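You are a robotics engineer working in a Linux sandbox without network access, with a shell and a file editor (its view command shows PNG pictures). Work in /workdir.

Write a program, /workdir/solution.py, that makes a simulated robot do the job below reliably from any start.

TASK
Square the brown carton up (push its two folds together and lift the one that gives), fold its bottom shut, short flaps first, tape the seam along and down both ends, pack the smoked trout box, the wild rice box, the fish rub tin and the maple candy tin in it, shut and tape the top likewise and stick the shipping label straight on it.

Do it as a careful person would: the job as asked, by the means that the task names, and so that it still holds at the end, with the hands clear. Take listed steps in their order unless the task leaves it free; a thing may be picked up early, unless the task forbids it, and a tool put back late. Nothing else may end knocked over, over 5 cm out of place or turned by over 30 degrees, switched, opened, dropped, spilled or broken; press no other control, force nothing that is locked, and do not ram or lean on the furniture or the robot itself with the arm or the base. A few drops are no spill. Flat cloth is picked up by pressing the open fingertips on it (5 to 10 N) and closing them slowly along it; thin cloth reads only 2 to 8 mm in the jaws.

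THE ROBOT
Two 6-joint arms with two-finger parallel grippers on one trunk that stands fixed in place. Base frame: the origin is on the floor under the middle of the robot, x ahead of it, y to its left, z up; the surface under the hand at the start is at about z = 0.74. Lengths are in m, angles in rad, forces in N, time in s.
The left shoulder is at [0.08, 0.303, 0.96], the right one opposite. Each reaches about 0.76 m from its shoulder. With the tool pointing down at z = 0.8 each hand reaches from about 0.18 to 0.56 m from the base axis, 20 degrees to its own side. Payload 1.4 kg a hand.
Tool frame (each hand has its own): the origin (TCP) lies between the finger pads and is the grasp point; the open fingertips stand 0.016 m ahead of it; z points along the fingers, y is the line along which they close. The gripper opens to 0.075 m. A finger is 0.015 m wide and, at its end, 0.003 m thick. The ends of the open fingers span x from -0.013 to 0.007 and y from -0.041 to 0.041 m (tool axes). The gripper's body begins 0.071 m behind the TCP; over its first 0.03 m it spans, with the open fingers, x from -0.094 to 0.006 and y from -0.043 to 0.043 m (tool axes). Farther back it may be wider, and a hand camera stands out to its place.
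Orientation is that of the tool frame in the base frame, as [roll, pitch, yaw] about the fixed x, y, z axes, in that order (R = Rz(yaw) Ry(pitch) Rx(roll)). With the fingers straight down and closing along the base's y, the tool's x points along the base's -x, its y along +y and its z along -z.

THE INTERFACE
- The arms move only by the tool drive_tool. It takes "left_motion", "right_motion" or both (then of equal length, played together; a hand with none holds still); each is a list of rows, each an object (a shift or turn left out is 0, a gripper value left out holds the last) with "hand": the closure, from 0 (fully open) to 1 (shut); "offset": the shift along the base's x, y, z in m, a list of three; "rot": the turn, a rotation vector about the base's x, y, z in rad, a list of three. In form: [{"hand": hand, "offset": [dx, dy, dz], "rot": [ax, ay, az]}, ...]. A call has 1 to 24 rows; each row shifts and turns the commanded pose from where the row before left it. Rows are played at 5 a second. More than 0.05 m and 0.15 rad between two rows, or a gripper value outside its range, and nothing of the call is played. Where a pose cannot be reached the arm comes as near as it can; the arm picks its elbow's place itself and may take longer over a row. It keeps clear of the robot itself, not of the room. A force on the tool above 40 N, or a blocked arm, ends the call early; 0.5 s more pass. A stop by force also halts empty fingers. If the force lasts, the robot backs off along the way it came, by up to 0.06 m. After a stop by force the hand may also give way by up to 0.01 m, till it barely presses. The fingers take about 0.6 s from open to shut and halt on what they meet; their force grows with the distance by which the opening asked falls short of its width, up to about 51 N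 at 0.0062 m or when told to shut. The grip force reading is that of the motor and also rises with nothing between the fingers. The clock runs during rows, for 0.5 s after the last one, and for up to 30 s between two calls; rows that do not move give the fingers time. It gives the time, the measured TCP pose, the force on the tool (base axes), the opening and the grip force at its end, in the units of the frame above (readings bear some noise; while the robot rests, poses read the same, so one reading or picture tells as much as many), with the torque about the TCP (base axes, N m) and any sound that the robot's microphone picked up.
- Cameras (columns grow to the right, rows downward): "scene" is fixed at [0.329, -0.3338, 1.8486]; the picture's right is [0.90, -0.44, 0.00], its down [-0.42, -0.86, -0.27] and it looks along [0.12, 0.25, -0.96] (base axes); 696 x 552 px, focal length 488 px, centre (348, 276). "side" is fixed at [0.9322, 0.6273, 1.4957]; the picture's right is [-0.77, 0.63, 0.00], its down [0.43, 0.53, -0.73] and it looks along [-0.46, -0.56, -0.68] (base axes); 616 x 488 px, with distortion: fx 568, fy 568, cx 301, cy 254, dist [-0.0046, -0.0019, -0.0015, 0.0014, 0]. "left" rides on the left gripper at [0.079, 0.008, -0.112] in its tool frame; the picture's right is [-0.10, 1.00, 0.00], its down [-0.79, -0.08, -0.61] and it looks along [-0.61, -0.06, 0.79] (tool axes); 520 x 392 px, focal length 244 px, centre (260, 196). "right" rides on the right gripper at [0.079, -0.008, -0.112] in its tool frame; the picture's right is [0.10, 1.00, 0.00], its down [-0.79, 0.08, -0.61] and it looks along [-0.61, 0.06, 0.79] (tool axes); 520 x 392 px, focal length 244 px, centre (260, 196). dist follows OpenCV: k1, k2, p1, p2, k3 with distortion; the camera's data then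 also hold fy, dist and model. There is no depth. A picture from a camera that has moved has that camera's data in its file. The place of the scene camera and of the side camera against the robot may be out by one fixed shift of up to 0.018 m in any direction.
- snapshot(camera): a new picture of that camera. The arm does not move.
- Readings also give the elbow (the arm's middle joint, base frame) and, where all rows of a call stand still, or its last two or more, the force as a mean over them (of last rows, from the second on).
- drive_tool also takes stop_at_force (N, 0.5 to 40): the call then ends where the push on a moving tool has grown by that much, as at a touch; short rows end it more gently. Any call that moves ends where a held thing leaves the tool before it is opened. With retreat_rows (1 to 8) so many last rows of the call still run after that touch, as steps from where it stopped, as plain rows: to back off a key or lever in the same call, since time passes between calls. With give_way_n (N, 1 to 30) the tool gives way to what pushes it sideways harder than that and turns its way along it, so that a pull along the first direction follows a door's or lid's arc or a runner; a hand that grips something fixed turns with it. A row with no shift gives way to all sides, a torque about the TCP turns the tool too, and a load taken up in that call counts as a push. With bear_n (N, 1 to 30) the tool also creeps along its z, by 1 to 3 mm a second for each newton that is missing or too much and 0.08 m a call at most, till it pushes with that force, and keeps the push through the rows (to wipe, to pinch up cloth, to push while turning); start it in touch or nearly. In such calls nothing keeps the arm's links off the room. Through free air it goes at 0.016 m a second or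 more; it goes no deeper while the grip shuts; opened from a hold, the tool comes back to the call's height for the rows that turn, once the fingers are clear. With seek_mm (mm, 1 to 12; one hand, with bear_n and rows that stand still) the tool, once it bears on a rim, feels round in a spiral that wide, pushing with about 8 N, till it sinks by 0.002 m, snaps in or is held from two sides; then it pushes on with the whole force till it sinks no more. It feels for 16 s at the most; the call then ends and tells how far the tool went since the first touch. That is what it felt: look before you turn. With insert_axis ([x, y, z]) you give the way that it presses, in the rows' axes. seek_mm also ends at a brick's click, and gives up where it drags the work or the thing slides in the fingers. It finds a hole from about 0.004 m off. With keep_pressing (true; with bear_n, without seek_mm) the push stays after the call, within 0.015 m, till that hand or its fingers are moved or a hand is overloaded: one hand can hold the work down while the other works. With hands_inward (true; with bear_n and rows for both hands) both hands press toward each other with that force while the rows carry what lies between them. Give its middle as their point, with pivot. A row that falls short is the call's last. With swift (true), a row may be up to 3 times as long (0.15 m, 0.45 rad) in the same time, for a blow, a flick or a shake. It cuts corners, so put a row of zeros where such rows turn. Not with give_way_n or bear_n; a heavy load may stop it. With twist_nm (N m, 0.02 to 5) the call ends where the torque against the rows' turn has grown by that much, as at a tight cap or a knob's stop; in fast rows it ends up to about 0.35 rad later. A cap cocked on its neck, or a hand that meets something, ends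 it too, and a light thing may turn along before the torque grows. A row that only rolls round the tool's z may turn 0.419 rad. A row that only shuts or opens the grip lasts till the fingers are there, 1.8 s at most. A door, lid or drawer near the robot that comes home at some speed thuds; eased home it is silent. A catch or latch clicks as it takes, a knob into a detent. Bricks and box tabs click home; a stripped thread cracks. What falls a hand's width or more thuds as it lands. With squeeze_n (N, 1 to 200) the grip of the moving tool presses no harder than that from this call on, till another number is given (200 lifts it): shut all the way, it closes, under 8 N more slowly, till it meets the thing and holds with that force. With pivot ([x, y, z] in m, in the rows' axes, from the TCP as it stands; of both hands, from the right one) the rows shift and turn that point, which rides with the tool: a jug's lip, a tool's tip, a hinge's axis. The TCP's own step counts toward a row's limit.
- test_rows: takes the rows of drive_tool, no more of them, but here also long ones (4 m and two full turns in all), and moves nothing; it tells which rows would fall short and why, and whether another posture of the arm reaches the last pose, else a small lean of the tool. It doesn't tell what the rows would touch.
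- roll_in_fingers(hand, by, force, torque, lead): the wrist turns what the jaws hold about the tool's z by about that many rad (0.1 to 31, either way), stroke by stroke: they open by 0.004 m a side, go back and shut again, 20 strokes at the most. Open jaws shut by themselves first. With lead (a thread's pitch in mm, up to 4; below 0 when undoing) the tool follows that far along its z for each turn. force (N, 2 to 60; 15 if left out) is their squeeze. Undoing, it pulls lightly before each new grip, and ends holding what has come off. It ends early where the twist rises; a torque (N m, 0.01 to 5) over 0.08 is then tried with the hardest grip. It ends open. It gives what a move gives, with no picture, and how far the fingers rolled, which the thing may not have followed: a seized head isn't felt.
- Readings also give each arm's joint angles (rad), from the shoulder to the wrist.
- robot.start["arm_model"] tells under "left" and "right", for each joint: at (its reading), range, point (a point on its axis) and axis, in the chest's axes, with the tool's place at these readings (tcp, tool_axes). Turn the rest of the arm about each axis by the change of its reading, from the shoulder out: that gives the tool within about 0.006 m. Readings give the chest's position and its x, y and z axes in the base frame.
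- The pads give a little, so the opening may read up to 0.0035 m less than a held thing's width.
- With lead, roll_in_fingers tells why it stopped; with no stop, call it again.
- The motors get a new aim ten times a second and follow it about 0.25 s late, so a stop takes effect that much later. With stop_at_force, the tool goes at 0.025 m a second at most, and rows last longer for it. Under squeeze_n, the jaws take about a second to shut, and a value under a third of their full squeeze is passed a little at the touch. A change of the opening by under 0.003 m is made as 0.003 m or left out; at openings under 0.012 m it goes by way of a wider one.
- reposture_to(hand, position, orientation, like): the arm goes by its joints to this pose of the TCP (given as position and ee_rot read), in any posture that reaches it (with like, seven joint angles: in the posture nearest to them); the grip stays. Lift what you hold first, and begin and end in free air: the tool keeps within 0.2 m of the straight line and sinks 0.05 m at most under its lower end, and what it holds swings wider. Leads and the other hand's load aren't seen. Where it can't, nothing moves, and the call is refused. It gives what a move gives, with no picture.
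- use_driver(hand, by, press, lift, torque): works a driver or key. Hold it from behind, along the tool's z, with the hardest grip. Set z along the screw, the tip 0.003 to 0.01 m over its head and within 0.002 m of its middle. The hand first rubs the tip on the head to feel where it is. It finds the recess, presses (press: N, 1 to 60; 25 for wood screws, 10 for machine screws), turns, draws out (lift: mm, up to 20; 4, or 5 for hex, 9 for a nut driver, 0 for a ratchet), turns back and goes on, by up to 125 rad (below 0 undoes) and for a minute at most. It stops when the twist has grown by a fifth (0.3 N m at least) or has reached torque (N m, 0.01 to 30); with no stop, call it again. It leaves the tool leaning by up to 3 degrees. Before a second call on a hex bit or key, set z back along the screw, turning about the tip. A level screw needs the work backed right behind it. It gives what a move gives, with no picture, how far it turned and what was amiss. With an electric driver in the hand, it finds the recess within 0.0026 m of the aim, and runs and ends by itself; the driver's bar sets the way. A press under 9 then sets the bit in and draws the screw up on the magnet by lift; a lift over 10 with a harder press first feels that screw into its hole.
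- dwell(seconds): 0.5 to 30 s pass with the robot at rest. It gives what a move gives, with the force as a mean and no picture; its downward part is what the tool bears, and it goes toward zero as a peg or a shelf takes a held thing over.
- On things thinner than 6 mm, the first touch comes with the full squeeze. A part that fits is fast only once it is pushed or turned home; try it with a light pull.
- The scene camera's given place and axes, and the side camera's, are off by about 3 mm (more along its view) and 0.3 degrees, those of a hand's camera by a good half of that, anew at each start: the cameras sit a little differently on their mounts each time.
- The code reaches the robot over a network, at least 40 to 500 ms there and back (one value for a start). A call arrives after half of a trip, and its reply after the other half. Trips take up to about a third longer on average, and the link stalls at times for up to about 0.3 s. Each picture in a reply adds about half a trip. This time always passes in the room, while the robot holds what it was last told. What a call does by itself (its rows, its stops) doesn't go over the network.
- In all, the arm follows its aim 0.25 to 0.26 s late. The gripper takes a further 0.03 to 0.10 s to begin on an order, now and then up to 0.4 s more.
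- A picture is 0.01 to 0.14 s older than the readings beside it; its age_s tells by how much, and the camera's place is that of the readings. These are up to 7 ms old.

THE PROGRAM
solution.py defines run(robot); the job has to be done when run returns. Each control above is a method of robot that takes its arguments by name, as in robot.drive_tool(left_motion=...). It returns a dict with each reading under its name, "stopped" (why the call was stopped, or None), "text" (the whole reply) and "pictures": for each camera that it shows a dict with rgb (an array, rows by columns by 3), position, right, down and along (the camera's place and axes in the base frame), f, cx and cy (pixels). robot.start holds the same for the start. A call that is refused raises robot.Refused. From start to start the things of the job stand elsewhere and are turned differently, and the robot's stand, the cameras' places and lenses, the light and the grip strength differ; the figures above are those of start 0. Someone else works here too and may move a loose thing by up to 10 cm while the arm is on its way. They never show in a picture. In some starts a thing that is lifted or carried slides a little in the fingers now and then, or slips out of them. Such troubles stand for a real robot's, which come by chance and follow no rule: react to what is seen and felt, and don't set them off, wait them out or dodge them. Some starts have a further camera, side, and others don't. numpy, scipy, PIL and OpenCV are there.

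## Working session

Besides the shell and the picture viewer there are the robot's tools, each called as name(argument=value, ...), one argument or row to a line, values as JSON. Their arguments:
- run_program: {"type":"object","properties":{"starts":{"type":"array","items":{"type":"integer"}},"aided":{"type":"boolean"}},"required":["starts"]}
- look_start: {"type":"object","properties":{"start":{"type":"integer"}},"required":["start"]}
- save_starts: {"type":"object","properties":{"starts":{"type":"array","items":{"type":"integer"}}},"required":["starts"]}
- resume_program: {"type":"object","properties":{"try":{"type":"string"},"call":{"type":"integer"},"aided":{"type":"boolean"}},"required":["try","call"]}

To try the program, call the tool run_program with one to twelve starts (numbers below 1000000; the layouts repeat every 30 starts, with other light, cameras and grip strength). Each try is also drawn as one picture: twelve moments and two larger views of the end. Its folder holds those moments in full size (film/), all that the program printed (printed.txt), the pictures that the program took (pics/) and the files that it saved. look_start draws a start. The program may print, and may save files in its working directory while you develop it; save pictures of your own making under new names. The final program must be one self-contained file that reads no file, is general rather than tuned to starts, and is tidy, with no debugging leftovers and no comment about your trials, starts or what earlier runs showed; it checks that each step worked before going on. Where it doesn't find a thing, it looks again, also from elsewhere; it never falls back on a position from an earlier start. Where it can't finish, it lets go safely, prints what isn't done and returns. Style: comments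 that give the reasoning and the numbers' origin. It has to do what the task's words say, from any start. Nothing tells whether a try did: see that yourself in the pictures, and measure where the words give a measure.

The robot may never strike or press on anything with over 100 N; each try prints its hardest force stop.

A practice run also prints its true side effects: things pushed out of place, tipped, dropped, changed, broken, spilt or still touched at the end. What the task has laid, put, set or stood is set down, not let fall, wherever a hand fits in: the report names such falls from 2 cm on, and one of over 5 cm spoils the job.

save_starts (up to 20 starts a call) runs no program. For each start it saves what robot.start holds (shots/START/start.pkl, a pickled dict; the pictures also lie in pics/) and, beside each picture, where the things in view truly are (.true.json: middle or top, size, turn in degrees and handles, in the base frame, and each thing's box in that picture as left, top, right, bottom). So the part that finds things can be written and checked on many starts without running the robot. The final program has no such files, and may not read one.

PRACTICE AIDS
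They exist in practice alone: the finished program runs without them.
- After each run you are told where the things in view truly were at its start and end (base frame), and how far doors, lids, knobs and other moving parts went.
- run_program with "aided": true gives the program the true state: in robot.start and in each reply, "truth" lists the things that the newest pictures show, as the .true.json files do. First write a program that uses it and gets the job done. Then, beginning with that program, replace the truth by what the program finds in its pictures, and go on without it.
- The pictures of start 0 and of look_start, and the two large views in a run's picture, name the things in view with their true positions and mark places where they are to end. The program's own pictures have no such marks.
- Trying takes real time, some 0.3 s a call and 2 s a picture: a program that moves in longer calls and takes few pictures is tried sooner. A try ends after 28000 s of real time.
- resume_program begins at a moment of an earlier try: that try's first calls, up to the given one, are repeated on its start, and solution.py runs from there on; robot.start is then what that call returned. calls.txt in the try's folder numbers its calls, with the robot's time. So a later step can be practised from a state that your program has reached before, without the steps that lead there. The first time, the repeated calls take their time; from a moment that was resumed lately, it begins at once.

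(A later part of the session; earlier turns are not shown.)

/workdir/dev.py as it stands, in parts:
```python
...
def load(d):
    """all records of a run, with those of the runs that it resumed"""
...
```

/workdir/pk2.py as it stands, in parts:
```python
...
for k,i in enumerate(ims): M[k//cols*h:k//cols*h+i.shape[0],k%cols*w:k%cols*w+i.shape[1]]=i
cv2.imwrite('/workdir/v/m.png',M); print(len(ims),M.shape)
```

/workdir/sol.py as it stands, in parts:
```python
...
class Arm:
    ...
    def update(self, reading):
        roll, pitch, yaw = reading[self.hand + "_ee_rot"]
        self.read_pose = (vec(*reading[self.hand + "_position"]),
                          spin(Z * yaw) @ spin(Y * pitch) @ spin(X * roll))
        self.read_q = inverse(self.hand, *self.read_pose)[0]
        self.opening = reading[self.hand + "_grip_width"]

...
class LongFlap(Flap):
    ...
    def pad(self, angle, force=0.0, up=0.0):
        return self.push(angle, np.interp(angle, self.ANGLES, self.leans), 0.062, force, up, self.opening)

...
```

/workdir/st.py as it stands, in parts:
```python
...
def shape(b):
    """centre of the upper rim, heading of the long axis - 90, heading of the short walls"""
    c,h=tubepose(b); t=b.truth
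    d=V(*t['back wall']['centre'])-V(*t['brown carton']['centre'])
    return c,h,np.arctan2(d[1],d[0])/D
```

run_program(
  starts=[1020,1022,1025,1028,1029,1032,1034,1039,1041,1043,1046,1048],
  aided=false,
)

```text
start 1020: the program ran to its end; ended at 1086 s after 597 calls; force stops 0; side effects: none; picture: runs/124_start1020/film.png
truly, at the start (base frame, m): brown carton middle [0.484, 0.089, 0.742], turned -100.0 degrees; smoked trout box middle [0.32, 0.256, 0.754], turned 103.0 degrees; brown carton inside top [0.441, 0.097, 0.823], turned -100.0 degrees; wild rice box middle [0.38, 0.427, 0.758], turned 137.0 degrees; fish rub tin middle [0.491, 0.428, 0.759], turned 173.0 degrees; maple candy tin middle [0.535, 0.306, 0.759], turned -6.0 degrees; shipping label middle [0.385, -0.496, 0.815], turned -65.0 degrees; label feeder middle [0.409, -0.485, 0.777], turned -65.0 degrees; brown carton left bottom flap middle [0.404, 0.134, 0.748], turned to 0.0 degrees (shut 90.0, open 0.0); blue tape gun middle [0.51, -0.295, 0.769], turned -8.0 degrees; brown carton front bottom flap middle [0.395, 0.105, 0.742], turned to 0.0 degrees (shut 90.0, open 0.0); brown carton left wall middle [0.49, 0.119, 0.748], turned to 2.0 degrees (shut 90.0, open 0.0); brown carton right bottom flap middle [0.365, -0.082, 0.745], turned to -0.0 degrees (shut 90.0, open 0.0); brown carton right wall middle [0.451, -0.098, 0.745], turned to 2.0 degrees (shut 90.0, open 0.0); brown carton left top flap middle [0.576, 0.104, 0.748], turned to 0.0 degrees (shut 90.0, open 0.0); brown carton back bottom flap middle [0.366, -0.052, 0.751], turned to 0.0 degrees (shut 90.0, open 0.0)
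truly, at the end (base frame, m): brown carton middle [0.533, -0.065, 0.792], turned -92.0 degrees; smoked trout box middle [0.441, -0.063, 0.757], turned -3.0 degrees; brown carton inside top [0.451, -0.062, 0.748], turned -92.0 degrees; wild rice box middle [0.446, -0.06, 0.789], turned 0.0 degrees; fish rub tin middle [0.417, 0.008, 0.767], turned 81.0 degrees; maple candy tin middle [0.495, 0.01, 0.767], turned -67.0 degrees; shipping label middle [0.416, -0.062, 0.845], turned -2.0 degrees; label feeder middle [0.409, -0.485, 0.777], turned -65.0 degrees
truly, parts that move: brown carton left bottom flap turns from 90 (shut) to 0 (open) degrees: 0 at the start, -5.7 to 128.3 on the way, 89.7 at the end; brown carton front bottom flap turns from 90 (shut) to 0 (open) degrees: 0 at the start, -1.5 to 90.3 on the way, 90 at the end; brown carton left wall turns from 90 (shut) to 0 (open) degrees: 2 at the start, 2 to 135 on the way, 91.5 at the end; brown carton right bottom flap turns from 90 (shut) to 0 (open) degrees: -0 at the start, -0 to 94.7 on the way, 91 at the end; brown carton right wall turns from 90 (shut) to 0 (open) degrees: 2 at the start, 2 to 135 on the way, 91.5 at the end; brown carton left top flap turns from 90 (shut) to 0 (open) degrees: 0 at the start, -4.7 to 124.3 on the way, 90 at the end; brown carton back bottom flap turns from 90 (shut) to 0 (open) degrees: 0 at the start, -18.6 to 90.6 on the way, 90 at the end; brown carton front top flap turns from 90 (shut) to 0 (open) degrees: 0 at the start, -1.8 to 90.4 on the way, 90.2 at the end
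The carton is packed, taped and labelled.

start 1022: the program ran to its end; ended at 1121 s after 633 calls; force stops 0; side effects: none; picture: runs/124_start1022/film.png
truly, at the start (base frame, m): brown carton middle [0.442, -0.006, 0.742], turned -77.0 degrees; smoked trout box middle [0.325, 0.241, 0.754], turned 119.0 degrees; brown carton inside top [0.399, -0.016, 0.823], turned -77.0 degrees; wild rice box middle [0.462, 0.411, 0.758], turned 36.0 degrees; fish rub tin middle [0.47, 0.194, 0.759], turned 95.0 degrees; maple candy tin middle [0.607, 0.275, 0.759], turned 88.0 degrees; shipping label middle [0.552, -0.555, 0.815], turned -110.0 degrees; brown carton back bottom flap middle [0.39, -0.182, 0.751], turned to 0.0 degrees (shut 90.0, open 0.0); brown carton front bottom flap middle [0.353, -0.026, 0.742], turned to 0.0 degrees (shut 90.0, open 0.0); brown carton left bottom flap middle [0.35, 0.004, 0.748], turned to 0.0 degrees (shut 90.0, open 0.0); brown carton right bottom flap middle [0.4, -0.211, 0.745], turned to -0.0 degrees (shut 90.0, open 0.0); brown carton back wall middle [0.479, -0.161, 0.751], turned to 178.0 degrees (shut 90.0, open 0.0); brown carton left wall middle [0.435, 0.024, 0.748], turned to 2.0 degrees (shut 90.0, open 0.0); brown carton right wall middle [0.486, -0.191, 0.745], turned to 2.0 degrees (shut 90.0, open 0.0); brown carton back top flap middle [0.568, -0.14, 0.751], turned to 0.0 degrees (shut 90.0, open 0.0); brown carton front top flap middle [0.531, 0.015, 0.742], turned to 0.0 degrees (shut 90.0, open 0.0)
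truly, at the end (base frame, m): brown carton middle [0.534, -0.106, 0.792], turned -85.0 degrees; smoked trout box middle [0.442, -0.112, 0.757], turned -174.0 degrees; brown carton inside top [0.453, -0.113, 0.748], turned -85.0 degrees; wild rice box middle [0.447, -0.111, 0.789], turned 5.0 degrees; fish rub tin middle [0.408, -0.05, 0.767], turned 9.0 degrees; maple candy tin middle [0.485, -0.054, 0.767], turned 3.0 degrees; shipping label middle [0.415, -0.12, 0.845], turned 4.0 degrees; blue tape gun middle [0.403, -0.384, 0.769], turned 1.0 degrees
truly, parts that move: brown carton back bottom flap turns from 90 (shut) to 0 (open) degrees: 0 at the start, -19.1 to 90.6 on the way, 90 at the end; brown carton front bottom flap turns from 90 (shut) to 0 (open) degrees: 0 at the start, -1.4 to 90.3 on the way, 90 at the end; brown carton left bottom flap turns from 90 (shut) to 0 (open) degrees: 0 at the start, -5.3 to 126.5 on the way, 89.7 at the end; brown carton right bottom flap turns from 90 (shut) to 0 (open) degrees: -0 at the start, -0 to 155.1 on the way, 89.7 at the end; brown carton back wall turns from 90 (shut) to 0 (open) degrees: 178 at the start, 45 to 178 on the way, 88.1 at the end; brown carton left wall turns from 90 (shut) to 0 (open) degrees: 2 at the start, 2 to 135 on the way, 91.9 at the end; brown carton right wall turns from 90 (shut) to 0 (open) degrees: 2 at the start, 2 to 135 on the way, 91.9 at the end; brown carton back top flap turns from 90 (shut) to 0 (open) degrees: 0 at the start, -2 to 90.3 on the way, 90.2 at the end
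The carton is packed, taped and labelled.

start 1025: the program ran to its end; ended at 1155 s after 653 calls; force stops 0; side effects: none; picture: runs/124_start1025/film.png
truly, at the start (base frame, m): brown carton middle [0.498, 0.147, 0.742], turned -103.0 degrees; smoked trout box middle [0.314, 0.424, 0.754], turned 12.0 degrees; brown carton inside top [0.455, 0.157, 0.823], turned -103.0 degrees; wild rice box middle [0.476, 0.348, 0.758], turned -121.0 degrees; fish rub tin middle [0.323, 0.285, 0.759], turned -102.0 degrees; maple candy tin middle [0.31, 0.178, 0.759], turned -116.0 degrees; shipping label middle [0.365, -0.429, 0.815], turned -109.0 degrees; brown carton back bottom flap middle [0.373, 0.012, 0.751], turned to 0.0 degrees (shut 90.0, open 0.0); brown carton back wall middle [0.462, -0.009, 0.751], turned to 178.0 degrees (shut 90.0, open 0.0); brown carton front bottom flap middle [0.409, 0.168, 0.742], turned to 0.0 degrees (shut 90.0, open 0.0); brown carton left bottom flap middle [0.42, 0.196, 0.748], turned to 0.0 degrees (shut 90.0, open 0.0); brown carton back top flap middle [0.551, -0.029, 0.751], turned to 0.0 degrees (shut 90.0, open 0.0); blue tape gun middle [0.431, -0.237, 0.769], turned 3.0 degrees; brown carton left wall middle [0.505, 0.176, 0.748], turned to 2.0 degrees (shut 90.0, open 0.0); brown carton front top flap middle [0.587, 0.126, 0.742], turned to 0.0 degrees (shut 90.0, open 0.0); brown carton left top flap middle [0.59, 0.157, 0.748], turned to 0.0 degrees (shut 90.0, open 0.0)
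truly, at the end (base frame, m): brown carton middle [0.527, 0.007, 0.792], turned -86.0 degrees; smoked trout box middle [0.435, 0.003, 0.757], turned 5.0 degrees; brown carton inside top [0.446, 0.001, 0.748], turned -86.0 degrees; wild rice box middle [0.439, 0.005, 0.789], turned -175.0 degrees; fish rub tin middle [0.401, 0.069, 0.767], turned 172.0 degrees; maple candy tin middle [0.478, 0.078, 0.767], turned 160.0 degrees; shipping label middle [0.409, -0.008, 0.845], turned 4.0 degrees; label feeder middle [0.39, -0.437, 0.777], turned -109.0 degrees
truly, parts that move: brown carton back bottom flap turns from 90 (shut) to 0 (open) degrees: 0 at the start, -18.8 to 90.8 on the way, 90 at the end; brown carton back wall turns from 90 (shut) to 0 (open) degrees: 178 at the start, 45 to 178 on the way, 88.2 at the end; brown carton front bottom flap turns from 90 (shut) to 0 (open) degrees: 0 at the start, -1.5 to 90.4 on the way, 90 at the end; brown carton left bottom flap turns from 90 (shut) to 0 (open) degrees: 0 at the start, -6 to 134.3 on the way, 89.7 at the end; brown carton back top flap turns from 90 (shut) to 0 (open) degrees: 0 at the start, -2.3 to 90.3 on the way, 90.3 at the end; brown carton left wall turns from 90 (shut) to 0 (open) degrees: 2 at the start, 2 to 135 on the way, 91.8 at the end; brown carton front top flap turns from 90 (shut) to 0 (open) degrees: 0 at the start, -0.9 to 90.4 on the way, 90.2 at the end; brown carton left top flap turns from 90 (shut) to 0 (open) degrees: 0 at the start, -5.5 to 128.8 on the way, 90 at the end
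The carton is packed, taped and labelled.

start 1028: the program ran to its end; ended at 1165 s after 632 calls; force stops 0; side effects: none; picture: runs/124_start1028/film.png
truly, at the start (base frame, m): brown carton middle [0.382, -0.035, 0.742], turned -119.0 degrees; smoked trout box middle [0.355, 0.341, 0.754], turned 151.0 degrees; brown carton inside top [0.342, -0.014, 0.824], turned -119.0 degrees; wild rice box middle [0.301, 0.182, 0.758], turned 172.0 degrees; fish rub tin middle [0.456, 0.207, 0.759], turned -176.0 degrees; maple candy tin middle [0.538, 0.138, 0.759], turned 142.0 degrees; shipping label middle [0.325, -0.566, 0.815], turned -110.0 degrees; brown carton back wall middle [0.304, -0.175, 0.751], turned to 178.0 degrees (shut 90.0, open 0.0); brown carton back bottom flap middle [0.224, -0.13, 0.751], turned to 0.0 degrees (shut 90.0, open 0.0); brown carton back top flap middle [0.384, -0.219, 0.751], turned to 0.1 degrees (shut 90.0, open 0.0); brown carton right top flap middle [0.366, -0.244, 0.744], turned to -0.0 degrees (shut 90.0, open 0.0); brown carton left bottom flap middle [0.32, 0.034, 0.749], turned to 0.0 degrees (shut 90.0, open 0.0); brown carton front bottom flap middle [0.302, 0.009, 0.742], turned to 0.0 degrees (shut 90.0, open 0.0); brown carton left wall middle [0.396, -0.009, 0.749], turned to 2.0 degrees (shut 90.0, open 0.0); brown carton front top flap middle [0.461, -0.079, 0.742], turned to 0.0 degrees (shut 90.0, open 0.0); brown carton left top flap middle [0.473, -0.051, 0.749], turned to 0.0 degrees (shut 90.0, open 0.0)
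truly, at the end (base frame, m): brown carton middle [0.533, -0.107, 0.792], turned -88.0 degrees; smoked trout box middle [0.443, -0.109, 0.757], turned -178.0 degrees; brown carton inside top [0.451, -0.11, 0.748], turned -88.0 degrees; wild rice box middle [0.446, -0.105, 0.789], turned -176.0 degrees; fish rub tin middle [0.408, -0.044, 0.767], turned 98.0 degrees; maple candy tin middle [0.489, -0.033, 0.767], turned 5.0 degrees; shipping label middle [0.409, -0.106, 0.845], turned 1.0 degrees; label feeder middle [0.35, -0.575, 0.777], turned -110.0 degrees; blue tape gun middle [0.422, -0.326, 0.769], turned -6.0 degrees
truly, parts that move: brown carton back wall turns from 90 (shut) to 0 (open) degrees: 178 at the start, 45 to 178 on the way, 88.1 at the end; brown carton back bottom flap turns from 90 (shut) to 0 (open) degrees: 0 at the start, -19.8 to 90.6 on the way, 90 at the end; brown carton back top flap turns from 90 (shut) to 0 (open) degrees: 0.1 at the start, -2.4 to 90.3 on the way, 90.3 at the end; brown carton right top flap turns from 90 (shut) to 0 (open) degrees: -0 at the start, -1 to 155.7 on the way, 94.7 at the end; brown carton left bottom flap turns from 90 (shut) to 0 (open) degrees: 0 at the start, -5.6 to 130.3 on the way, 89.7 at the end; brown carton front bottom flap turns from 90 (shut) to 0 (open) degrees: 0 at the start, -1.2 to 90.3 on the way, 90 at the end; brown carton left wall turns from 90 (shut) to 0 (open) degrees: 2 at the start, 2 to 135 on the way, 91.9 at the end; brown carton front top flap turns from 90 (shut) to 0 (open) degrees: 0 at the start, -0.9 to 90.4 on the way, 90.2 at the end
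The carton is packed, taped and labelled.

start 1029: the program ran to its end; ended at 1158 s after 626 calls; force stops 0; side effects: none; picture: runs/124_start1029/film.png
truly, at the start (base frame, m): brown carton middle [0.456, 0.091, 0.742], turned -108.0 degrees; smoked trout box middle [0.494, 0.433, 0.754], turned 149.0 degrees; brown carton inside top [0.414, 0.105, 0.823], turned -108.0 degrees; wild rice box middle [0.677, 0.39, 0.758], turned -89.0 degrees; fish rub tin middle [0.527, 0.288, 0.759], turned 164.0 degrees; maple candy tin middle [0.344, 0.409, 0.759], turned -23.0 degrees; shipping label middle [0.437, -0.427, 0.815], turned -93.0 degrees; brown carton back bottom flap middle [0.32, -0.032, 0.751], turned to 0.0 degrees (shut 90.0, open 0.0); brown carton right bottom flap middle [0.314, -0.062, 0.745], turned to -0.0 degrees (shut 90.0, open 0.0); brown carton left bottom flap middle [0.382, 0.147, 0.748], turned to 0.0 degrees (shut 90.0, open 0.0); brown carton back wall middle [0.407, -0.061, 0.751], turned to 178.0 degrees (shut 90.0, open 0.0); brown carton right wall middle [0.397, -0.09, 0.745], turned to 2.0 degrees (shut 90.0, open 0.0); brown carton front bottom flap middle [0.369, 0.12, 0.742], turned to 0.0 degrees (shut 90.0, open 0.0); brown carton left wall middle [0.466, 0.12, 0.748], turned to 2.0 degrees (shut 90.0, open 0.0); brown carton back top flap middle [0.494, -0.089, 0.751], turned to 0.0 degrees (shut 90.0, open 0.0); brown carton right top flap middle [0.481, -0.116, 0.745], turned to -0.0 degrees (shut 90.0, open 0.0)
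truly, at the end (base frame, m): brown carton middle [0.534, 0.001, 0.792], turned -88.0 degrees; smoked trout box middle [0.444, 0.0, 0.757], turned -175.0 degrees; brown carton inside top [0.453, -0.003, 0.748], turned -88.0 degrees; wild rice box middle [0.447, 0.002, 0.789], turned -176.0 degrees; fish rub tin middle [0.41, 0.065, 0.767], turned 77.0 degrees; shipping label middle [0.418, -0.003, 0.845], turned 1.0 degrees; label feeder middle [0.463, -0.428, 0.777], turned -93.0 degrees
truly, parts that move: brown carton back bottom flap turns from 90 (shut) to 0 (open) degrees: 0 at the start, -20.1 to 90.5 on the way, 90 at the end; brown carton right bottom flap turns from 90 (shut) to 0 (open) degrees: -0 at the start, -0 to 156.6 on the way, 89.7 at the end; brown carton left bottom flap turns from 90 (shut) to 0 (open) degrees: 0 at the start, -4.9 to 129.1 on the way, 89.7 at the end; brown carton back wall turns from 90 (shut) to 0 (open) degrees: 178 at the start, 45 to 178 on the way, 88.2 at the end; brown carton right wall turns from 90 (shut) to 0 (open) degrees: 2 at the start, 2 to 135 on the way, 91.8 at the end; brown carton front bottom flap turns from 90 (shut) to 0 (open) degrees: 0 at the start, -0.4 to 90.3 on the way, 90 at the end; brown carton left wall turns from 90 (shut) to 0 (open) degrees: 2 at the start, 2 to 135 on the way, 91.8 at the end; brown carton back top flap turns from 90 (shut) to 0 (open) degrees: 0 at the start, -2.3 to 90.3 on the way, 90.3 at the end
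The carton is packed, taped and labelled.

start 1032: the program ran to its end; ended at 1334 s after 685 calls; force stops 1, the hardest at 40 N; side effects: none; picture: runs/124_start1032/film.png
truly, at the start (base frame, m): brown carton middle [0.43, 0.05, 0.742], turned -90.0 degrees; smoked trout box middle [0.292, 0.349, 0.754], turned 48.0 degrees; brown carton inside top [0.385, 0.05, 0.823], turned -90.0 degrees; wild rice box middle [0.604, 0.256, 0.758], turned -47.0 degrees; fish rub tin middle [0.402, 0.338, 0.759], turned 66.0 degrees; maple candy tin middle [0.419, 0.21, 0.759], turned -169.0 degrees; shipping label middle [0.435, -0.48, 0.815], turned -90.0 degrees; brown carton back bottom flap middle [0.339, -0.11, 0.751], turned to 0.0 degrees (shut 90.0, open 0.0); brown carton front bottom flap middle [0.339, 0.05, 0.742], turned to 0.0 degrees (shut 90.0, open 0.0); brown carton back wall middle [0.43, -0.11, 0.751], turned to 178.0 degrees (shut 90.0, open 0.0); brown carton left bottom flap middle [0.343, 0.08, 0.748], turned to 0.0 degrees (shut 90.0, open 0.0); brown carton left wall middle [0.43, 0.08, 0.748], turned to 2.0 degrees (shut 90.0, open 0.0); brown carton back top flap middle [0.521, -0.11, 0.751], turned to 0.0 degrees (shut 90.0, open 0.0); brown carton front top flap middle [0.521, 0.05, 0.742], turned to 0.0 degrees (shut 90.0, open 0.0); brown carton left top flap middle [0.517, 0.08, 0.748], turned to 0.0 degrees (shut 90.0, open 0.0); blue tape gun middle [0.429, -0.32, 0.769], turned 0.0 degrees
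truly, at the end (base frame, m): brown carton middle [0.528, -0.073, 0.792], turned -87.0 degrees; smoked trout box middle [0.436, -0.076, 0.757], turned 5.0 degrees; brown carton inside top [0.446, -0.077, 0.748], turned -87.0 degrees; wild rice box middle [0.44, -0.074, 0.789], turned 4.0 degrees; fish rub tin middle [0.402, -0.015, 0.767], turned -20.0 degrees; maple candy tin middle [0.478, -0.005, 0.767], turned 135.0 degrees; shipping label middle [0.405, -0.082, 0.845], turned 3.0 degrees; label feeder middle [0.461, -0.48, 0.777], turned -90.0 degrees
truly, parts that move: brown carton back bottom flap turns from 90 (shut) to 0 (open) degrees: 0 at the start, -18.8 to 90.4 on the way, 90 at the end; brown carton front bottom flap turns from 90 (shut) to 0 (open) degrees: 0 at the start, -1.5 to 90.3 on the way, 90 at the end; brown carton back wall turns from 90 (shut) to 0 (open) degrees: 178 at the start, 45 to 178 on the way, 88.2 at the end; brown carton left bottom flap turns from 90 (shut) to 0 (open) degrees: 0 at the start, -5.7 to 127.8 on the way, 89.7 at the end; brown carton left wall turns from 90 (shut) to 0 (open) degrees: 2 at the start, 2 to 135 on the way, 91.8 at the end; brown carton back top flap turns from 90 (shut) to 0 (open) degrees: 0 at the start, -1.8 to 90.3 on the way, 90.3 at the end; brown carton front top flap turns from 90 (shut) to 0 (open) degrees: 0 at the start, -1.5 to 90.4 on the way, 90.2 at the end; brown carton left top flap turns from 90 (shut) to 0 (open) degrees: 0 at the start, -5.7 to 126.9 on the way, 90 at the end
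The carton is packed, taped and labelled.

start 1034: the program ran to its end; ended at 1246 s after 661 calls; force stops 0; side effects: none; picture: runs/124_start1034/film.png
truly, at the start (base frame, m): brown carton middle [0.477, 0.002, 0.742], turned -85.0 degrees; smoked trout box middle [0.508, 0.178, 0.754], turned -6.0 degrees; brown carton inside top [0.433, -0.002, 0.823], turned -85.0 degrees; wild rice box middle [0.527, 0.309, 0.758], turned -112.0 degrees; fish rub tin middle [0.711, 0.177, 0.759], turned -95.0 degrees; maple candy tin middle [0.694, 0.022, 0.759], turned 142.0 degrees; shipping label middle [0.649, -0.559, 0.815], turned -86.0 degrees; brown carton back bottom flap middle [0.401, -0.165, 0.751], turned to 0.0 degrees (shut 90.0, open 0.0); brown carton right bottom flap middle [0.408, -0.195, 0.745], turned to -0.0 degrees (shut 90.0, open 0.0); brown carton front bottom flap middle [0.386, -0.006, 0.742], turned to 0.0 degrees (shut 90.0, open 0.0); brown carton left bottom flap middle [0.387, 0.024, 0.748], turned to 0.0 degrees (shut 90.0, open 0.0); brown carton back wall middle [0.492, -0.157, 0.751], turned to 178.0 degrees (shut 90.0, open 0.0); brown carton right wall middle [0.495, -0.187, 0.745], turned to 2.0 degrees (shut 90.0, open 0.0); brown carton left wall middle [0.474, 0.032, 0.748], turned to 2.0 degrees (shut 90.0, open 0.0); brown carton back top flap middle [0.583, -0.148, 0.751], turned to 0.0 degrees (shut 90.0, open 0.0); brown carton front top flap middle [0.568, 0.011, 0.742], turned to 0.0 degrees (shut 90.0, open 0.0)
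truly, at the end (base frame, m): brown carton middle [0.529, -0.105, 0.792], turned -86.0 degrees; smoked trout box middle [0.436, -0.109, 0.757], turned 3.0 degrees; brown carton inside top [0.447, -0.111, 0.748], turned -86.0 degrees; wild rice box middle [0.438, -0.106, 0.789], turned -176.0 degrees; fish rub tin middle [0.403, -0.045, 0.767], turned 178.0 degrees; maple candy tin middle [0.485, -0.03, 0.767], turned 106.0 degrees; shipping label middle [0.413, -0.112, 0.845], turned 1.0 degrees
truly, parts that move: brown carton back bottom flap turns from 90 (shut) to 0 (open) degrees: 0 at the start, -19.3 to 90.6 on the way, 90 at the end; brown carton right bottom flap turns from 90 (shut) to 0 (open) degrees: -0 at the start, -0.3 to 156.3 on the way, 91.3 at the end; brown carton front bottom flap turns from 90 (shut) to 0 (open) degrees: 0 at the start, -0.4 to 90.3 on the way, 90 at the end; brown carton left bottom flap turns from 90 (shut) to 0 (open) degrees: 0 at the start, -5.7 to 132.2 on the way, 89.7 at the end; brown carton back wall turns from 90 (shut) to 0 (open) degrees: 178 at the start, 45 to 178 on the way, 88.3 at the end; brown carton right wall turns from 90 (shut) to 0 (open) degrees: 2 at the start, 2 to 135 on the way, 91.7 at the end; brown carton left wall turns from 90 (shut) to 0 (open) degrees: 2 at the start, 2 to 135 on the way, 91.7 at the end; brown carton back top flap turns from 90 (shut) to 0 (open) degrees: 0 at the start, -1.9 to 90.3 on the way, 90.3 at the end
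The carton is packed, taped and labelled.

start 1039: the program ran to its end; ended at 1113 s after 606 calls; force stops 0; side effects: none; picture: runs/124_start1039/film.png
truly, at the start (base frame, m): brown carton middle [0.298, 0.118, 0.742], turned -74.0 degrees; smoked trout box middle [0.236, 0.407, 0.754], turned -85.0 degrees; brown carton inside top [0.256, 0.105, 0.823], turned -74.0 degrees; wild rice box middle [0.359, 0.424, 0.758], turned 171.0 degrees; fish rub tin middle [0.401, 0.308, 0.759], turned -86.0 degrees; maple candy tin middle [0.502, 0.335, 0.759], turned -58.0 degrees; shipping label middle [0.459, -0.416, 0.815], turned -112.0 degrees; brown carton back bottom flap middle [0.256, -0.061, 0.751], turned to 0.0 degrees (shut 90.0, open 0.0); brown carton back wall middle [0.343, -0.036, 0.751], turned to 178.0 degrees (shut 90.0, open 0.0); brown carton front bottom flap middle [0.211, 0.092, 0.742], turned to 0.0 degrees (shut 90.0, open 0.0); brown carton left bottom flap middle [0.206, 0.122, 0.748], turned to 0.0 degrees (shut 90.0, open 0.0); brown carton left wall middle [0.29, 0.147, 0.748], turned to 2.0 degrees (shut 90.0, open 0.0); brown carton back top flap middle [0.431, -0.01, 0.751], turned to 0.0 degrees (shut 90.0, open 0.0); brown carton right top flap middle [0.436, -0.04, 0.745], turned to -0.0 degrees (shut 90.0, open 0.0); brown carton front top flap middle [0.386, 0.144, 0.742], turned to 0.0 degrees (shut 90.0, open 0.0); brown carton left top flap middle [0.374, 0.171, 0.748], turned to 0.0 degrees (shut 90.0, open 0.0)
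truly, at the end (base frame, m): brown carton middle [0.525, 0.004, 0.792], turned -85.0 degrees; smoked trout box middle [0.44, 0.0, 0.757], turned -176.0 degrees; brown carton inside top [0.444, -0.002, 0.748], turned -85.0 degrees; wild rice box middle [0.439, 0.004, 0.789], turned -175.0 degrees; fish rub tin middle [0.402, 0.069, 0.767], turned -171.0 degrees; maple candy tin middle [0.481, 0.069, 0.767], turned -147.0 degrees; shipping label middle [0.41, -0.005, 0.845], turned 3.0 degrees; label feeder middle [0.483, -0.425, 0.777], turned -112.0 degrees
truly, parts that move: brown carton back bottom flap turns from 90 (shut) to 0 (open) degrees: 0 at the start, -18.7 to 90.6 on the way, 90 at the end; brown carton back wall turns from 90 (shut) to 0 (open) degrees: 178 at the start, 45 to 178 on the way, 88.3 at the end; brown carton front bottom flap turns from 90 (shut) to 0 (open) degrees: 0 at the start, -1.4 to 90.4 on the way, 90 at the end; brown carton left bottom flap turns from 90 (shut) to 0 (open) degrees: 0 at the start, -5.5 to 128.7 on the way, 89.7 at the end; brown carton left wall turns from 90 (shut) to 0 (open) degrees: 2 at the start, 2 to 135 on the way, 91.7 at the end; brown carton back top flap turns from 90 (shut) to 0 (open) degrees: 0 at the start, -1.5 to 90.3 on the way, 90.3 at the end; brown carton right top flap turns from 90 (shut) to 0 (open) degrees: -0 at the start, -0.3 to 155 on the way, 94.3 at the end; brown carton front top flap turns from 90 (shut) to 0 (open) degrees: 0 at the start, -2.4 to 90.4 on the way, 90.2 at the end
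The carton is packed, taped and labelled.

start 1041: the program ran to its end; ended at 1307 s after 649 calls; force stops 0; side effects: none; picture: runs/124_start1041/film.png
truly, at the start (base frame, m): brown carton middle [0.421, 0.097, 0.742], turned 12.0 degrees; smoked trout box middle [0.335, 0.402, 0.754], turned -86.0 degrees; brown carton inside top [0.431, 0.053, 0.823], turned 12.0 degrees; wild rice box middle [0.565, 0.547, 0.758], turned -126.0 degrees; fish rub tin middle [0.673, 0.36, 0.759], turned -155.0 degrees; maple candy tin middle [0.482, 0.426, 0.759], turned 100.0 degrees; shipping label middle [0.437, -0.432, 0.815], turned -69.0 degrees; label feeder middle [0.461, -0.423, 0.777], turned -69.0 degrees; blue tape gun middle [0.526, -0.19, 0.769], turned 24.0 degrees
truly, at the end (base frame, m): brown carton middle [0.52, 0.073, 0.792], turned -85.0 degrees; smoked trout box middle [0.433, 0.066, 0.757], turned -176.0 degrees; brown carton inside top [0.439, 0.066, 0.748], turned -85.0 degrees; wild rice box middle [0.435, 0.068, 0.789], turned -175.0 degrees; fish rub tin middle [0.394, 0.134, 0.767], turned 120.0 degrees; maple candy tin middle [0.473, 0.142, 0.767], turned 16.0 degrees; shipping label middle [0.401, 0.064, 0.845], turned 4.0 degrees; label feeder middle [0.461, -0.423, 0.777], turned -69.0 degrees
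truly, parts that move: brown carton left top flap turns from 90 (shut) to 0 (open) degrees: 0 at the start, -5.2 to 124.4 on the way, 90 at the end; brown carton front top flap turns from 90 (shut) to 0 (open) degrees: 0 at the start, -3.5 to 90.4 on the way, 90.1 at the end; brown carton left wall turns from 90 (shut) to 0 (open) degrees: 2 at the start, 2 to 135 on the way, 91.7 at the end; brown carton back top flap turns from 90 (shut) to 0 (open) degrees: 0 at the start, -2 to 90.3 on the way, 90.3 at the end; brown carton right top flap turns from 90 (shut) to 0 (open) degrees: -0 at the start, -0.9 to 155.4 on the way, 94.6 at the end; brown carton back wall turns from 90 (shut) to 0 (open) degrees: 178 at the start, 45 to 178 on the way, 88.3 at the end; brown carton left bottom flap turns from 90 (shut) to 0 (open) degrees: 0 at the start, -5.5 to 126 on the way, 89.7 at the end; brown carton front bottom flap turns from 90 (shut) to 0 (open) degrees: 0 at the start, -1.5 to 90.3 on the way, 90 at the end
The carton is packed, taped and labelled.

start 1043: the program ran to its end; ended at 1133 s after 615 calls; force stops 0; side effects: none; picture: runs/124_start1043/film.png
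truly, at the start (base frame, m): brown carton middle [0.488, 0.127, 0.742], turned -82.0 degrees; smoked trout box middle [0.528, 0.463, 0.754], turned 90.0 degrees; brown carton inside top [0.444, 0.121, 0.823], turned -82.0 degrees; wild rice box middle [0.359, 0.311, 0.758], turned -111.0 degrees; fish rub tin middle [0.363, 0.444, 0.759], turned 51.0 degrees; maple candy tin middle [0.599, 0.327, 0.759], turned -26.0 degrees; shipping label middle [0.354, -0.459, 0.815], turned -85.0 degrees; brown carton back bottom flap middle [0.42, -0.044, 0.751], turned to 0.0 degrees (shut 90.0, open 0.0); brown carton front bottom flap middle [0.398, 0.114, 0.742], turned to 0.0 degrees (shut 90.0, open 0.0); brown carton left bottom flap middle [0.397, 0.145, 0.748], turned to 0.0 degrees (shut 90.0, open 0.0); brown carton back wall middle [0.511, -0.031, 0.751], turned to 178.0 degrees (shut 90.0, open 0.0); brown carton left wall middle [0.484, 0.157, 0.748], turned to 2.0 degrees (shut 90.0, open 0.0); blue tape gun middle [0.422, -0.255, 0.769], turned -23.0 degrees; brown carton back top flap middle [0.601, -0.018, 0.751], turned to 0.0 degrees (shut 90.0, open 0.0); brown carton front top flap middle [0.578, 0.14, 0.742], turned to 0.0 degrees (shut 90.0, open 0.0); brown carton left top flap middle [0.57, 0.17, 0.748], turned to 0.0 degrees (shut 90.0, open 0.0)
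truly, at the end (base frame, m): brown carton middle [0.529, -0.018, 0.792], turned -86.0 degrees; smoked trout box middle [0.44, -0.023, 0.757], turned 7.0 degrees; brown carton inside top [0.448, -0.024, 0.748], turned -86.0 degrees; wild rice box middle [0.44, -0.02, 0.789], turned -174.0 degrees; fish rub tin middle [0.406, 0.04, 0.767], turned -33.0 degrees; maple candy tin middle [0.482, 0.054, 0.767], turned -109.0 degrees; shipping label middle [0.413, -0.019, 0.845], turned 4.0 degrees; label feeder middle [0.38, -0.457, 0.777], turned -85.0 degrees
truly, parts that move: brown carton back bottom flap turns from 90 (shut) to 0 (open) degrees: 0 at the start, -19.5 to 90.6 on the way, 90 at the end; brown carton front bottom flap turns from 90 (shut) to 0 (open) degrees: 0 at the start, -1.3 to 90.3 on the way, 90 at the end; brown carton left bottom flap turns from 90 (shut) to 0 (open) degrees: 0 at the start, -5.7 to 131.1 on the way, 89.7 at the end; brown carton back wall turns from 90 (shut) to 0 (open) degrees: 178 at the start, 45 to 178 on the way, 88.4 at the end; brown carton left wall turns from 90 (shut) to 0 (open) degrees: 2 at the start, 2 to 135 on the way, 91.6 at the end; brown carton back top flap turns from 90 (shut) to 0 (open) degrees: 0 at the start, -1.5 to 90.3 on the way, 90.3 at the end; brown carton front top flap turns from 90 (shut) to 0 (open) degrees: 0 at the start, -0.3 to 90.4 on the way, 90.2 at the end; brown carton left top flap turns from 90 (shut) to 0 (open) degrees: 0 at the start, -5 to 124 on the way, 90 at the end
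The carton is packed, taped and labelled.

start 1046: the program ran to its end; ended at 1101 s after 599 calls; force stops 0; side effects: none; picture: runs/124_start1046/film.png
truly, at the start (base frame, m): brown carton middle [0.552, 0.157, 0.742], turned -94.0 degrees; smoked trout box middle [0.364, 0.412, 0.754], turned -110.0 degrees; brown carton inside top [0.508, 0.16, 0.823], turned -94.0 degrees; wild rice box middle [0.46, 0.48, 0.758], turned 105.0 degrees; fish rub tin middle [0.352, 0.271, 0.759], turned -113.0 degrees; maple candy tin middle [0.478, 0.33, 0.759], turned 50.0 degrees; shipping label middle [0.485, -0.38, 0.815], turned -90.0 degrees; brown carton back bottom flap middle [0.45, 0.004, 0.751], turned to 0.0 degrees (shut 90.0, open 0.0); brown carton right bottom flap middle [0.452, -0.026, 0.745], turned to -0.0 degrees (shut 90.0, open 0.0); brown carton front bottom flap middle [0.461, 0.164, 0.742], turned to 0.0 degrees (shut 90.0, open 0.0); brown carton back wall middle [0.542, -0.002, 0.751], turned to 178.0 degrees (shut 90.0, open 0.0); brown carton left bottom flap middle [0.467, 0.193, 0.748], turned to 0.0 degrees (shut 90.0, open 0.0); blue tape gun middle [0.479, -0.219, 0.769], turned 0.0 degrees; brown carton left wall middle [0.554, 0.187, 0.748], turned to 2.0 degrees (shut 90.0, open 0.0); brown carton back top flap middle [0.633, -0.008, 0.751], turned to 0.0 degrees (shut 90.0, open 0.0)
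truly, at the end (base frame, m): brown carton middle [0.52, 0.026, 0.792], turned -84.0 degrees; smoked trout box middle [0.434, 0.018, 0.757], turned -175.0 degrees; brown carton inside top [0.439, 0.018, 0.748], turned -84.0 degrees; wild rice box middle [0.433, 0.022, 0.789], turned 6.0 degrees; fish rub tin middle [0.396, 0.078, 0.767], turned 163.0 degrees; maple candy tin middle [0.474, 0.09, 0.767], turned -33.0 degrees; shipping label middle [0.404, 0.014, 0.845], turned 5.0 degrees
truly, parts that move: brown carton back bottom flap turns from 90 (shut) to 0 (open) degrees: 0 at the start, -20.3 to 90.4 on the way, 90 at the end; brown carton right bottom flap turns from 90 (shut) to 0 (open) degrees: -0 at the start, -0 to 154.5 on the way, 89.8 at the end; brown carton front bottom flap turns from 90 (shut) to 0 (open) degrees: 0 at the start, -1 to 90.3 on the way, 90 at the end; brown carton back wall turns from 90 (shut) to 0 (open) degrees: 178 at the start, 45 to 178 on the way, 88.1 at the end; brown carton left bottom flap turns from 90 (shut) to 0 (open) degrees: 0 at the start, -5.4 to 126.1 on the way, 89.7 at the end; brown carton left wall turns from 90 (shut) to 0 (open) degrees: 2 at the start, 2 to 135 on the way, 91.9 at the end; brown carton back top flap turns from 90 (shut) to 0 (open) degrees: 0 at the start, -1.5 to 90.3 on the way, 90.3 at the end; brown carton left top flap turns from 90 (shut) to 0 (open) degrees: 0 at the start, -5.5 to 122.6 on the way, 90 at the end
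The carton is packed, taped and labelled.

start 1048: the program ran to its end; ended at 1203 s after 660 calls; force stops 0; side effects: none; picture: runs/124_start1048/film.png
truly, at the start (base frame, m): brown carton middle [0.493, -0.05, 0.742], turned -88.0 degrees; smoked trout box middle [0.36, 0.163, 0.754], turned 65.0 degrees; brown carton inside top [0.448, -0.051, 0.823], turned -88.0 degrees; wild rice box middle [0.498, 0.265, 0.758], turned -148.0 degrees; fish rub tin middle [0.715, 0.164, 0.759], turned -100.0 degrees; maple candy tin middle [0.522, 0.136, 0.759], turned -13.0 degrees; shipping label middle [0.575, -0.583, 0.815], turned -114.0 degrees; brown carton front bottom flap middle [0.401, -0.053, 0.742], turned to 0.0 degrees (shut 90.0, open 0.0); brown carton left bottom flap middle [0.405, -0.022, 0.748], turned to 0.0 degrees (shut 90.0, open 0.0); brown carton back bottom flap middle [0.406, -0.212, 0.751], turned to 0.0 degrees (shut 90.0, open 0.0); brown carton left wall middle [0.492, -0.02, 0.748], turned to 2.0 degrees (shut 90.0, open 0.0); brown carton back wall middle [0.497, -0.21, 0.751], turned to 178.0 degrees (shut 90.0, open 0.0); brown carton left top flap middle [0.579, -0.017, 0.748], turned to 0.0 degrees (shut 90.0, open 0.0); blue tape gun middle [0.45, -0.386, 0.769], turned 0.0 degrees; brown carton front top flap middle [0.584, -0.047, 0.742], turned to 0.0 degrees (shut 90.0, open 0.0); brown carton back top flap middle [0.589, -0.207, 0.751], turned to 0.0 degrees (shut 90.0, open 0.0)
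truly, at the end (base frame, m): brown carton middle [0.53, -0.107, 0.792], turned -86.0 degrees; brown carton inside top [0.449, -0.113, 0.748], turned -86.0 degrees; wild rice box middle [0.442, -0.109, 0.789], turned -175.0 degrees; fish rub tin middle [0.404, -0.052, 0.767], turned 146.0 degrees; maple candy tin middle [0.483, -0.034, 0.767], turned -148.0 degrees; shipping label middle [0.418, -0.116, 0.845], turned 4.0 degrees; blue tape gun middle [0.453, -0.38, 0.769], turned 2.0 degrees
truly, parts that move: brown carton front bottom flap turns from 90 (shut) to 0 (open) degrees: 0 at the start, -1.5 to 90.3 on the way, 90 at the end; brown carton left bottom flap turns from 90 (shut) to 0 (open) degrees: 0 at the start, -5.5 to 127.4 on the way, 89.7 at the end; brown carton back bottom flap turns from 90 (shut) to 0 (open) degrees: 0 at the start, -18 to 90.4 on the way, 90 at the end; brown carton left wall turns from 90 (shut) to 0 (open) degrees: 2 at the start, 2 to 135 on the way, 91.8 at the end; brown carton back wall turns from 90 (shut) to 0 (open) degrees: 178 at the start, 45 to 178 on the way, 88.2 at the end; brown carton left top flap turns from 90 (shut) to 0 (open) degrees: 0 at the start, -5.4 to 125.9 on the way, 90 at the end; brown carton front top flap turns from 90 (shut) to 0 (open) degrees: 0 at the start, -1.2 to 90.4 on the way, 90.2 at the end; brown carton back top flap turns from 90 (shut) to 0 (open) degrees: 0 at the start, -2 to 90.3 on the way, 90.3 at the end
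The carton is packed, taped and labelled.
```

```bash
cd /workdir; ls runs/124_start1020; ls runs/124_start1020/pics | wc -l; ls runs/124_start1020/pics | grep png | tr '\n' ' '; head -c 600 runs/124_start1020/calls.txt; grep -il "stop" runs/124_start10*/calls.txt; grep -i "stop" runs/124_start1032/calls.txt | head
```

```text
calls.txt
film
film.png
pics
printed.txt
solution.py
212
000_left.png 000_right.png 000_scene.png 000_side.png 002_scene.png 004_left.png 007_left.png 009_left.png 012_left.png 015_left.png 018_left.png 022_left.png 025_left.png 027_left.png 031_right.png 034_right.png 036_right.png 039_right.png 042_right.png 045_right.png 049_right.png 052_right.png 054_right.png 057_scene.png 058_scene.png 060_right.png 074_scene.png 075_scene.png 077_left.png 090_scene.png 096_left.png 109_scene.png 110_scene.png 113_scene.png 120_scene.png 124_scene.png 145_scene.png 146_scene.png 151_scene.png 168_scene.png 173_scene.png 200_scene.png 219_scene.png 238_scene.png 243_scene.png 244_scene.png 247_right.png 251_right.png 253_right.png 288_right.png 304_right.png 314_scene.png 315_scene.png 318_left.png 319_right.png 323_scene.png 328_scene.png 341_scene.png 346_scene.png 356_scene.png 357_scene.png 360_left.png 365_scene.png 373_scene.png 374_scene.png 375_scene.png 377_left.png 383_scene.png 391_scene.png 392_scene.png 393_scene.png 395_left.png 401_scene.png 411_scene.png 412_scene.png 413_scene.png 417_left.png 422_scene.png 432_scene.png 433_scene.png 438_scene.png 462_scene.png 480_scene.png 498_scene.png 503_scene.png 504_scene.png 508_right.png 514_right.png 516_right.png 549_right.png 567_right.png 576_scene.png 577_scene.png 580_left.png 581_right.png 585_scene.png 586_scene.png 587_scene.png 590_right.png 595_scene.png 596_scene.png 613_scene.png 614_scene.png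 621_scene.png 625_right.png 637_scene.png 1 4.3 s drive_tool
2 4.3 s snapshot
3 9.0 s drive_tool
4 9.0 s snapshot
5 11.4 s drive_tool
6 11.5 s snapshot
7 14.8 s drive_tool
8 14.8 s snapshot
9 18.7 s drive_tool
10 18.7 s snapshot
11 24.2 s drive_tool
12 24.2 s snapshot
13 29.6 s drive_tool
14 29.7 s snapshot
15 35.2 s drive_tool
16 37.7 s drive_tool
17 37.8 s snapshot
18 41.4 s drive_tool
19 41.5 s snapshot
20 45.7 s drive_tool
21 45.8 s snapshot
22 49.4 s drive_tool
23 54.0 s drive_tool
24 54.0 s snapshot
25 56.7 s drive_tool
26 56.7 s snapshot
27 59.9 s drive_tool
28 60.0 s snapshot
29 63.8 s drive_tool
30 63.9 s snapshot
31 69.3 s d
```

```bash
cd /workdir; cat > mp.py <<'E'
# mp.py RUN_S cols scale x0,y0,x1,y1|- names...: montage of a try's own pictures -> v/m.png
import sys,glob,cv2,numpy as np
r,s=sys.argv[1].split('_'); cols,k=int(sys.argv[2]),float(sys.argv[3]); T=[]
for n in sys.argv[5:]:
    im=cv2.imread(glob.glob('/workdir/runs/%s_start%s/pics/%s*.png'%(r,s,n))[0])
    if sys.argv[4]!='-': a,b,c,d=map(int,sys.argv[4].split(',')); im=im[b:d,a:c]
    im=cv2.resize(im,None,fx=k,fy=k,interpolation=cv2.INTER_CUBIC); cv2.putText(im,n,(3,16),0,.6,(0,255,255),1); T.append(im)
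h,w=max(t.shape[0] for t in T),max(t.shape[1] for t in T); T=[np.pad(t,((0,h-t.shape[0]),(0,w-t.shape[1]),(0,0))) for t in T]
T+=[0*T[0]]*(-len(T)%cols); cv2.imwrite('/workdir/v/m.png',np.vstack([np.hstack(T[i:i+cols]) for i in range(0,len(T),cols)]))
E
./py mp.py 124_1020 3 1.6 230,90,510,330 168 173 200 219 238 243 && echo ok
```

```text
ok
```

View /workdir/v/m.png

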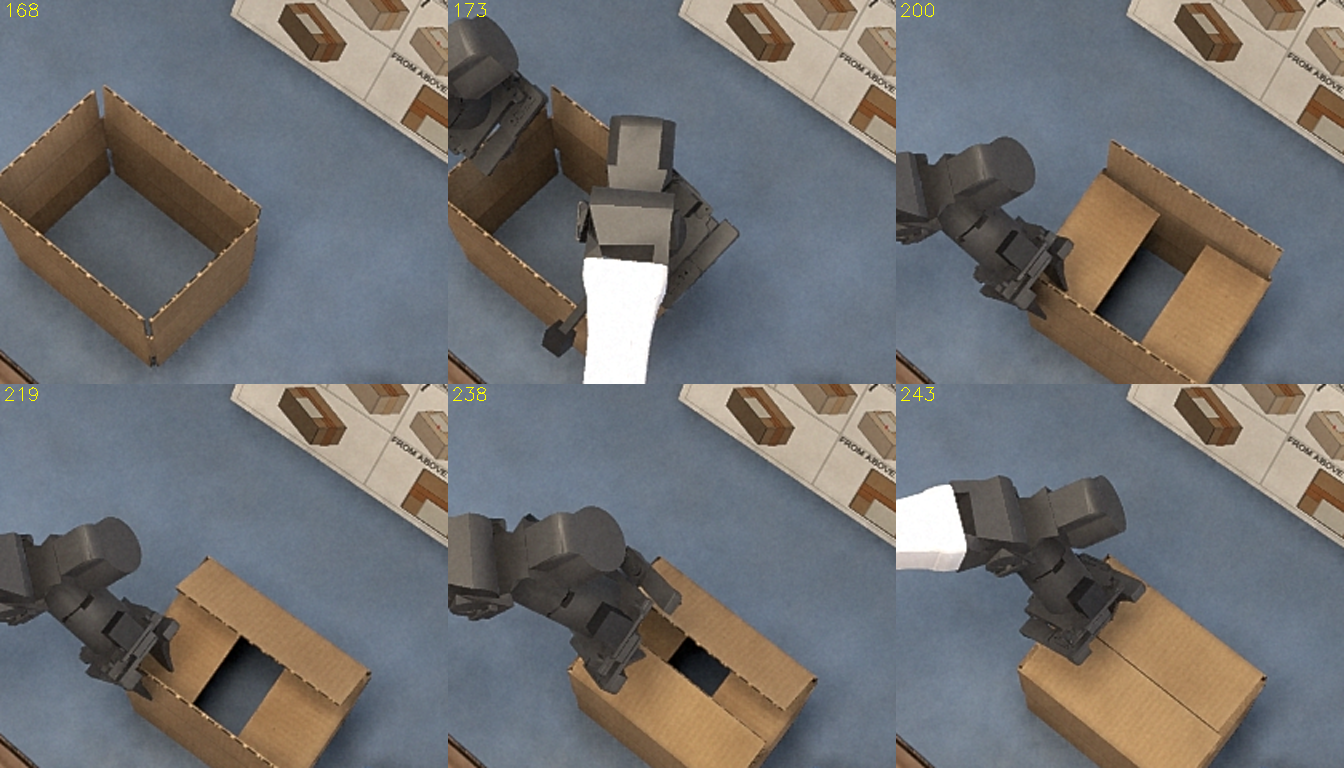

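```bash
cd /workdir; cat > audit.py <<'E'
# audit.py RUN starts...: per try: bottom seam, its two ends, packed, top's two ends, end -> v/m.png
import sys,glob,cv2,json,os,numpy as np
rows=[]; S=180
for s in sys.argv[2:]:
    d='/workdir/runs/%s_start%s/pics/'%(sys.argv[1],s); P={int(os.path.basename(f)[:3]):os.path.basename(f)[4:-4] for f in glob.glob(d+'*.png') if not os.path.basename(f).startswith('000')}
    N=sorted(P); pairs=[n for n in N if P[n]=='left' and P.get(n+1)=='right']
    def scene(n,c,r=62):
        im=cv2.imread(d+'%03d_scene.png'%n); j=json.load(open(d+'000_scene.json'))
        v=np.array(c)-j['position']; k=j['f']/(v@j['along']); x,y=j['cx']+k*(v@j['right']),j['cy']+k*(v@j['down'])
        r=.165*k; im=cv2.getRectSubPix(im,(int(2*r),)*2,(x,y)); return cv2.resize(im,(S,S),interpolation=cv2.INTER_CUBIC)
    def hand(n): return cv2.resize(cv2.imread(d+'%03d_%s.png'%(n,P[n]))[75:315,140:380],(S,S),interpolation=cv2.INTER_AREA)
    before=lambda n:max(m for m in N if m<n and P[m]=='scene')
    lefts=[n for n in N if P[n]=='left' and n not in pairs and n>pairs[0]]; last=max(lefts)
    b,t=max(n for n in pairs if n<last),pairs[-1]; sc=[n for n in N if n>last and P[n]=='scene']
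    lab=[n for n in N if n>t+1 and P[n]=='right'][0]; done=[n for n in N if n>lab and P[n]=='scene'][2]
    T=[scene(before(b),(.445,-.107,.9)),hand(b),hand(b+1),scene(sc[1],(.4,.02,.85)),scene(before(t),(.448,-.107,.84)),hand(t),hand(t+1),scene(done,(.448,-.107,.84))]
    cv2.putText(T[0],'%s x%d'%(s,len(pairs)),(3,14),0,.5,(0,255,255),1); rows.append(np.hstack(T))
cv2.imwrite('/workdir/v/m.png',np.vstack(rows))
E
./py audit.py 124 1020 1022 1025 1028 1029 1032 && echo ok && cp v/m.png v/m1.png; ./py audit.py 124 1034 1039 1041 1043 1046 1048 && echo ok
```

```text
ok
ok
```

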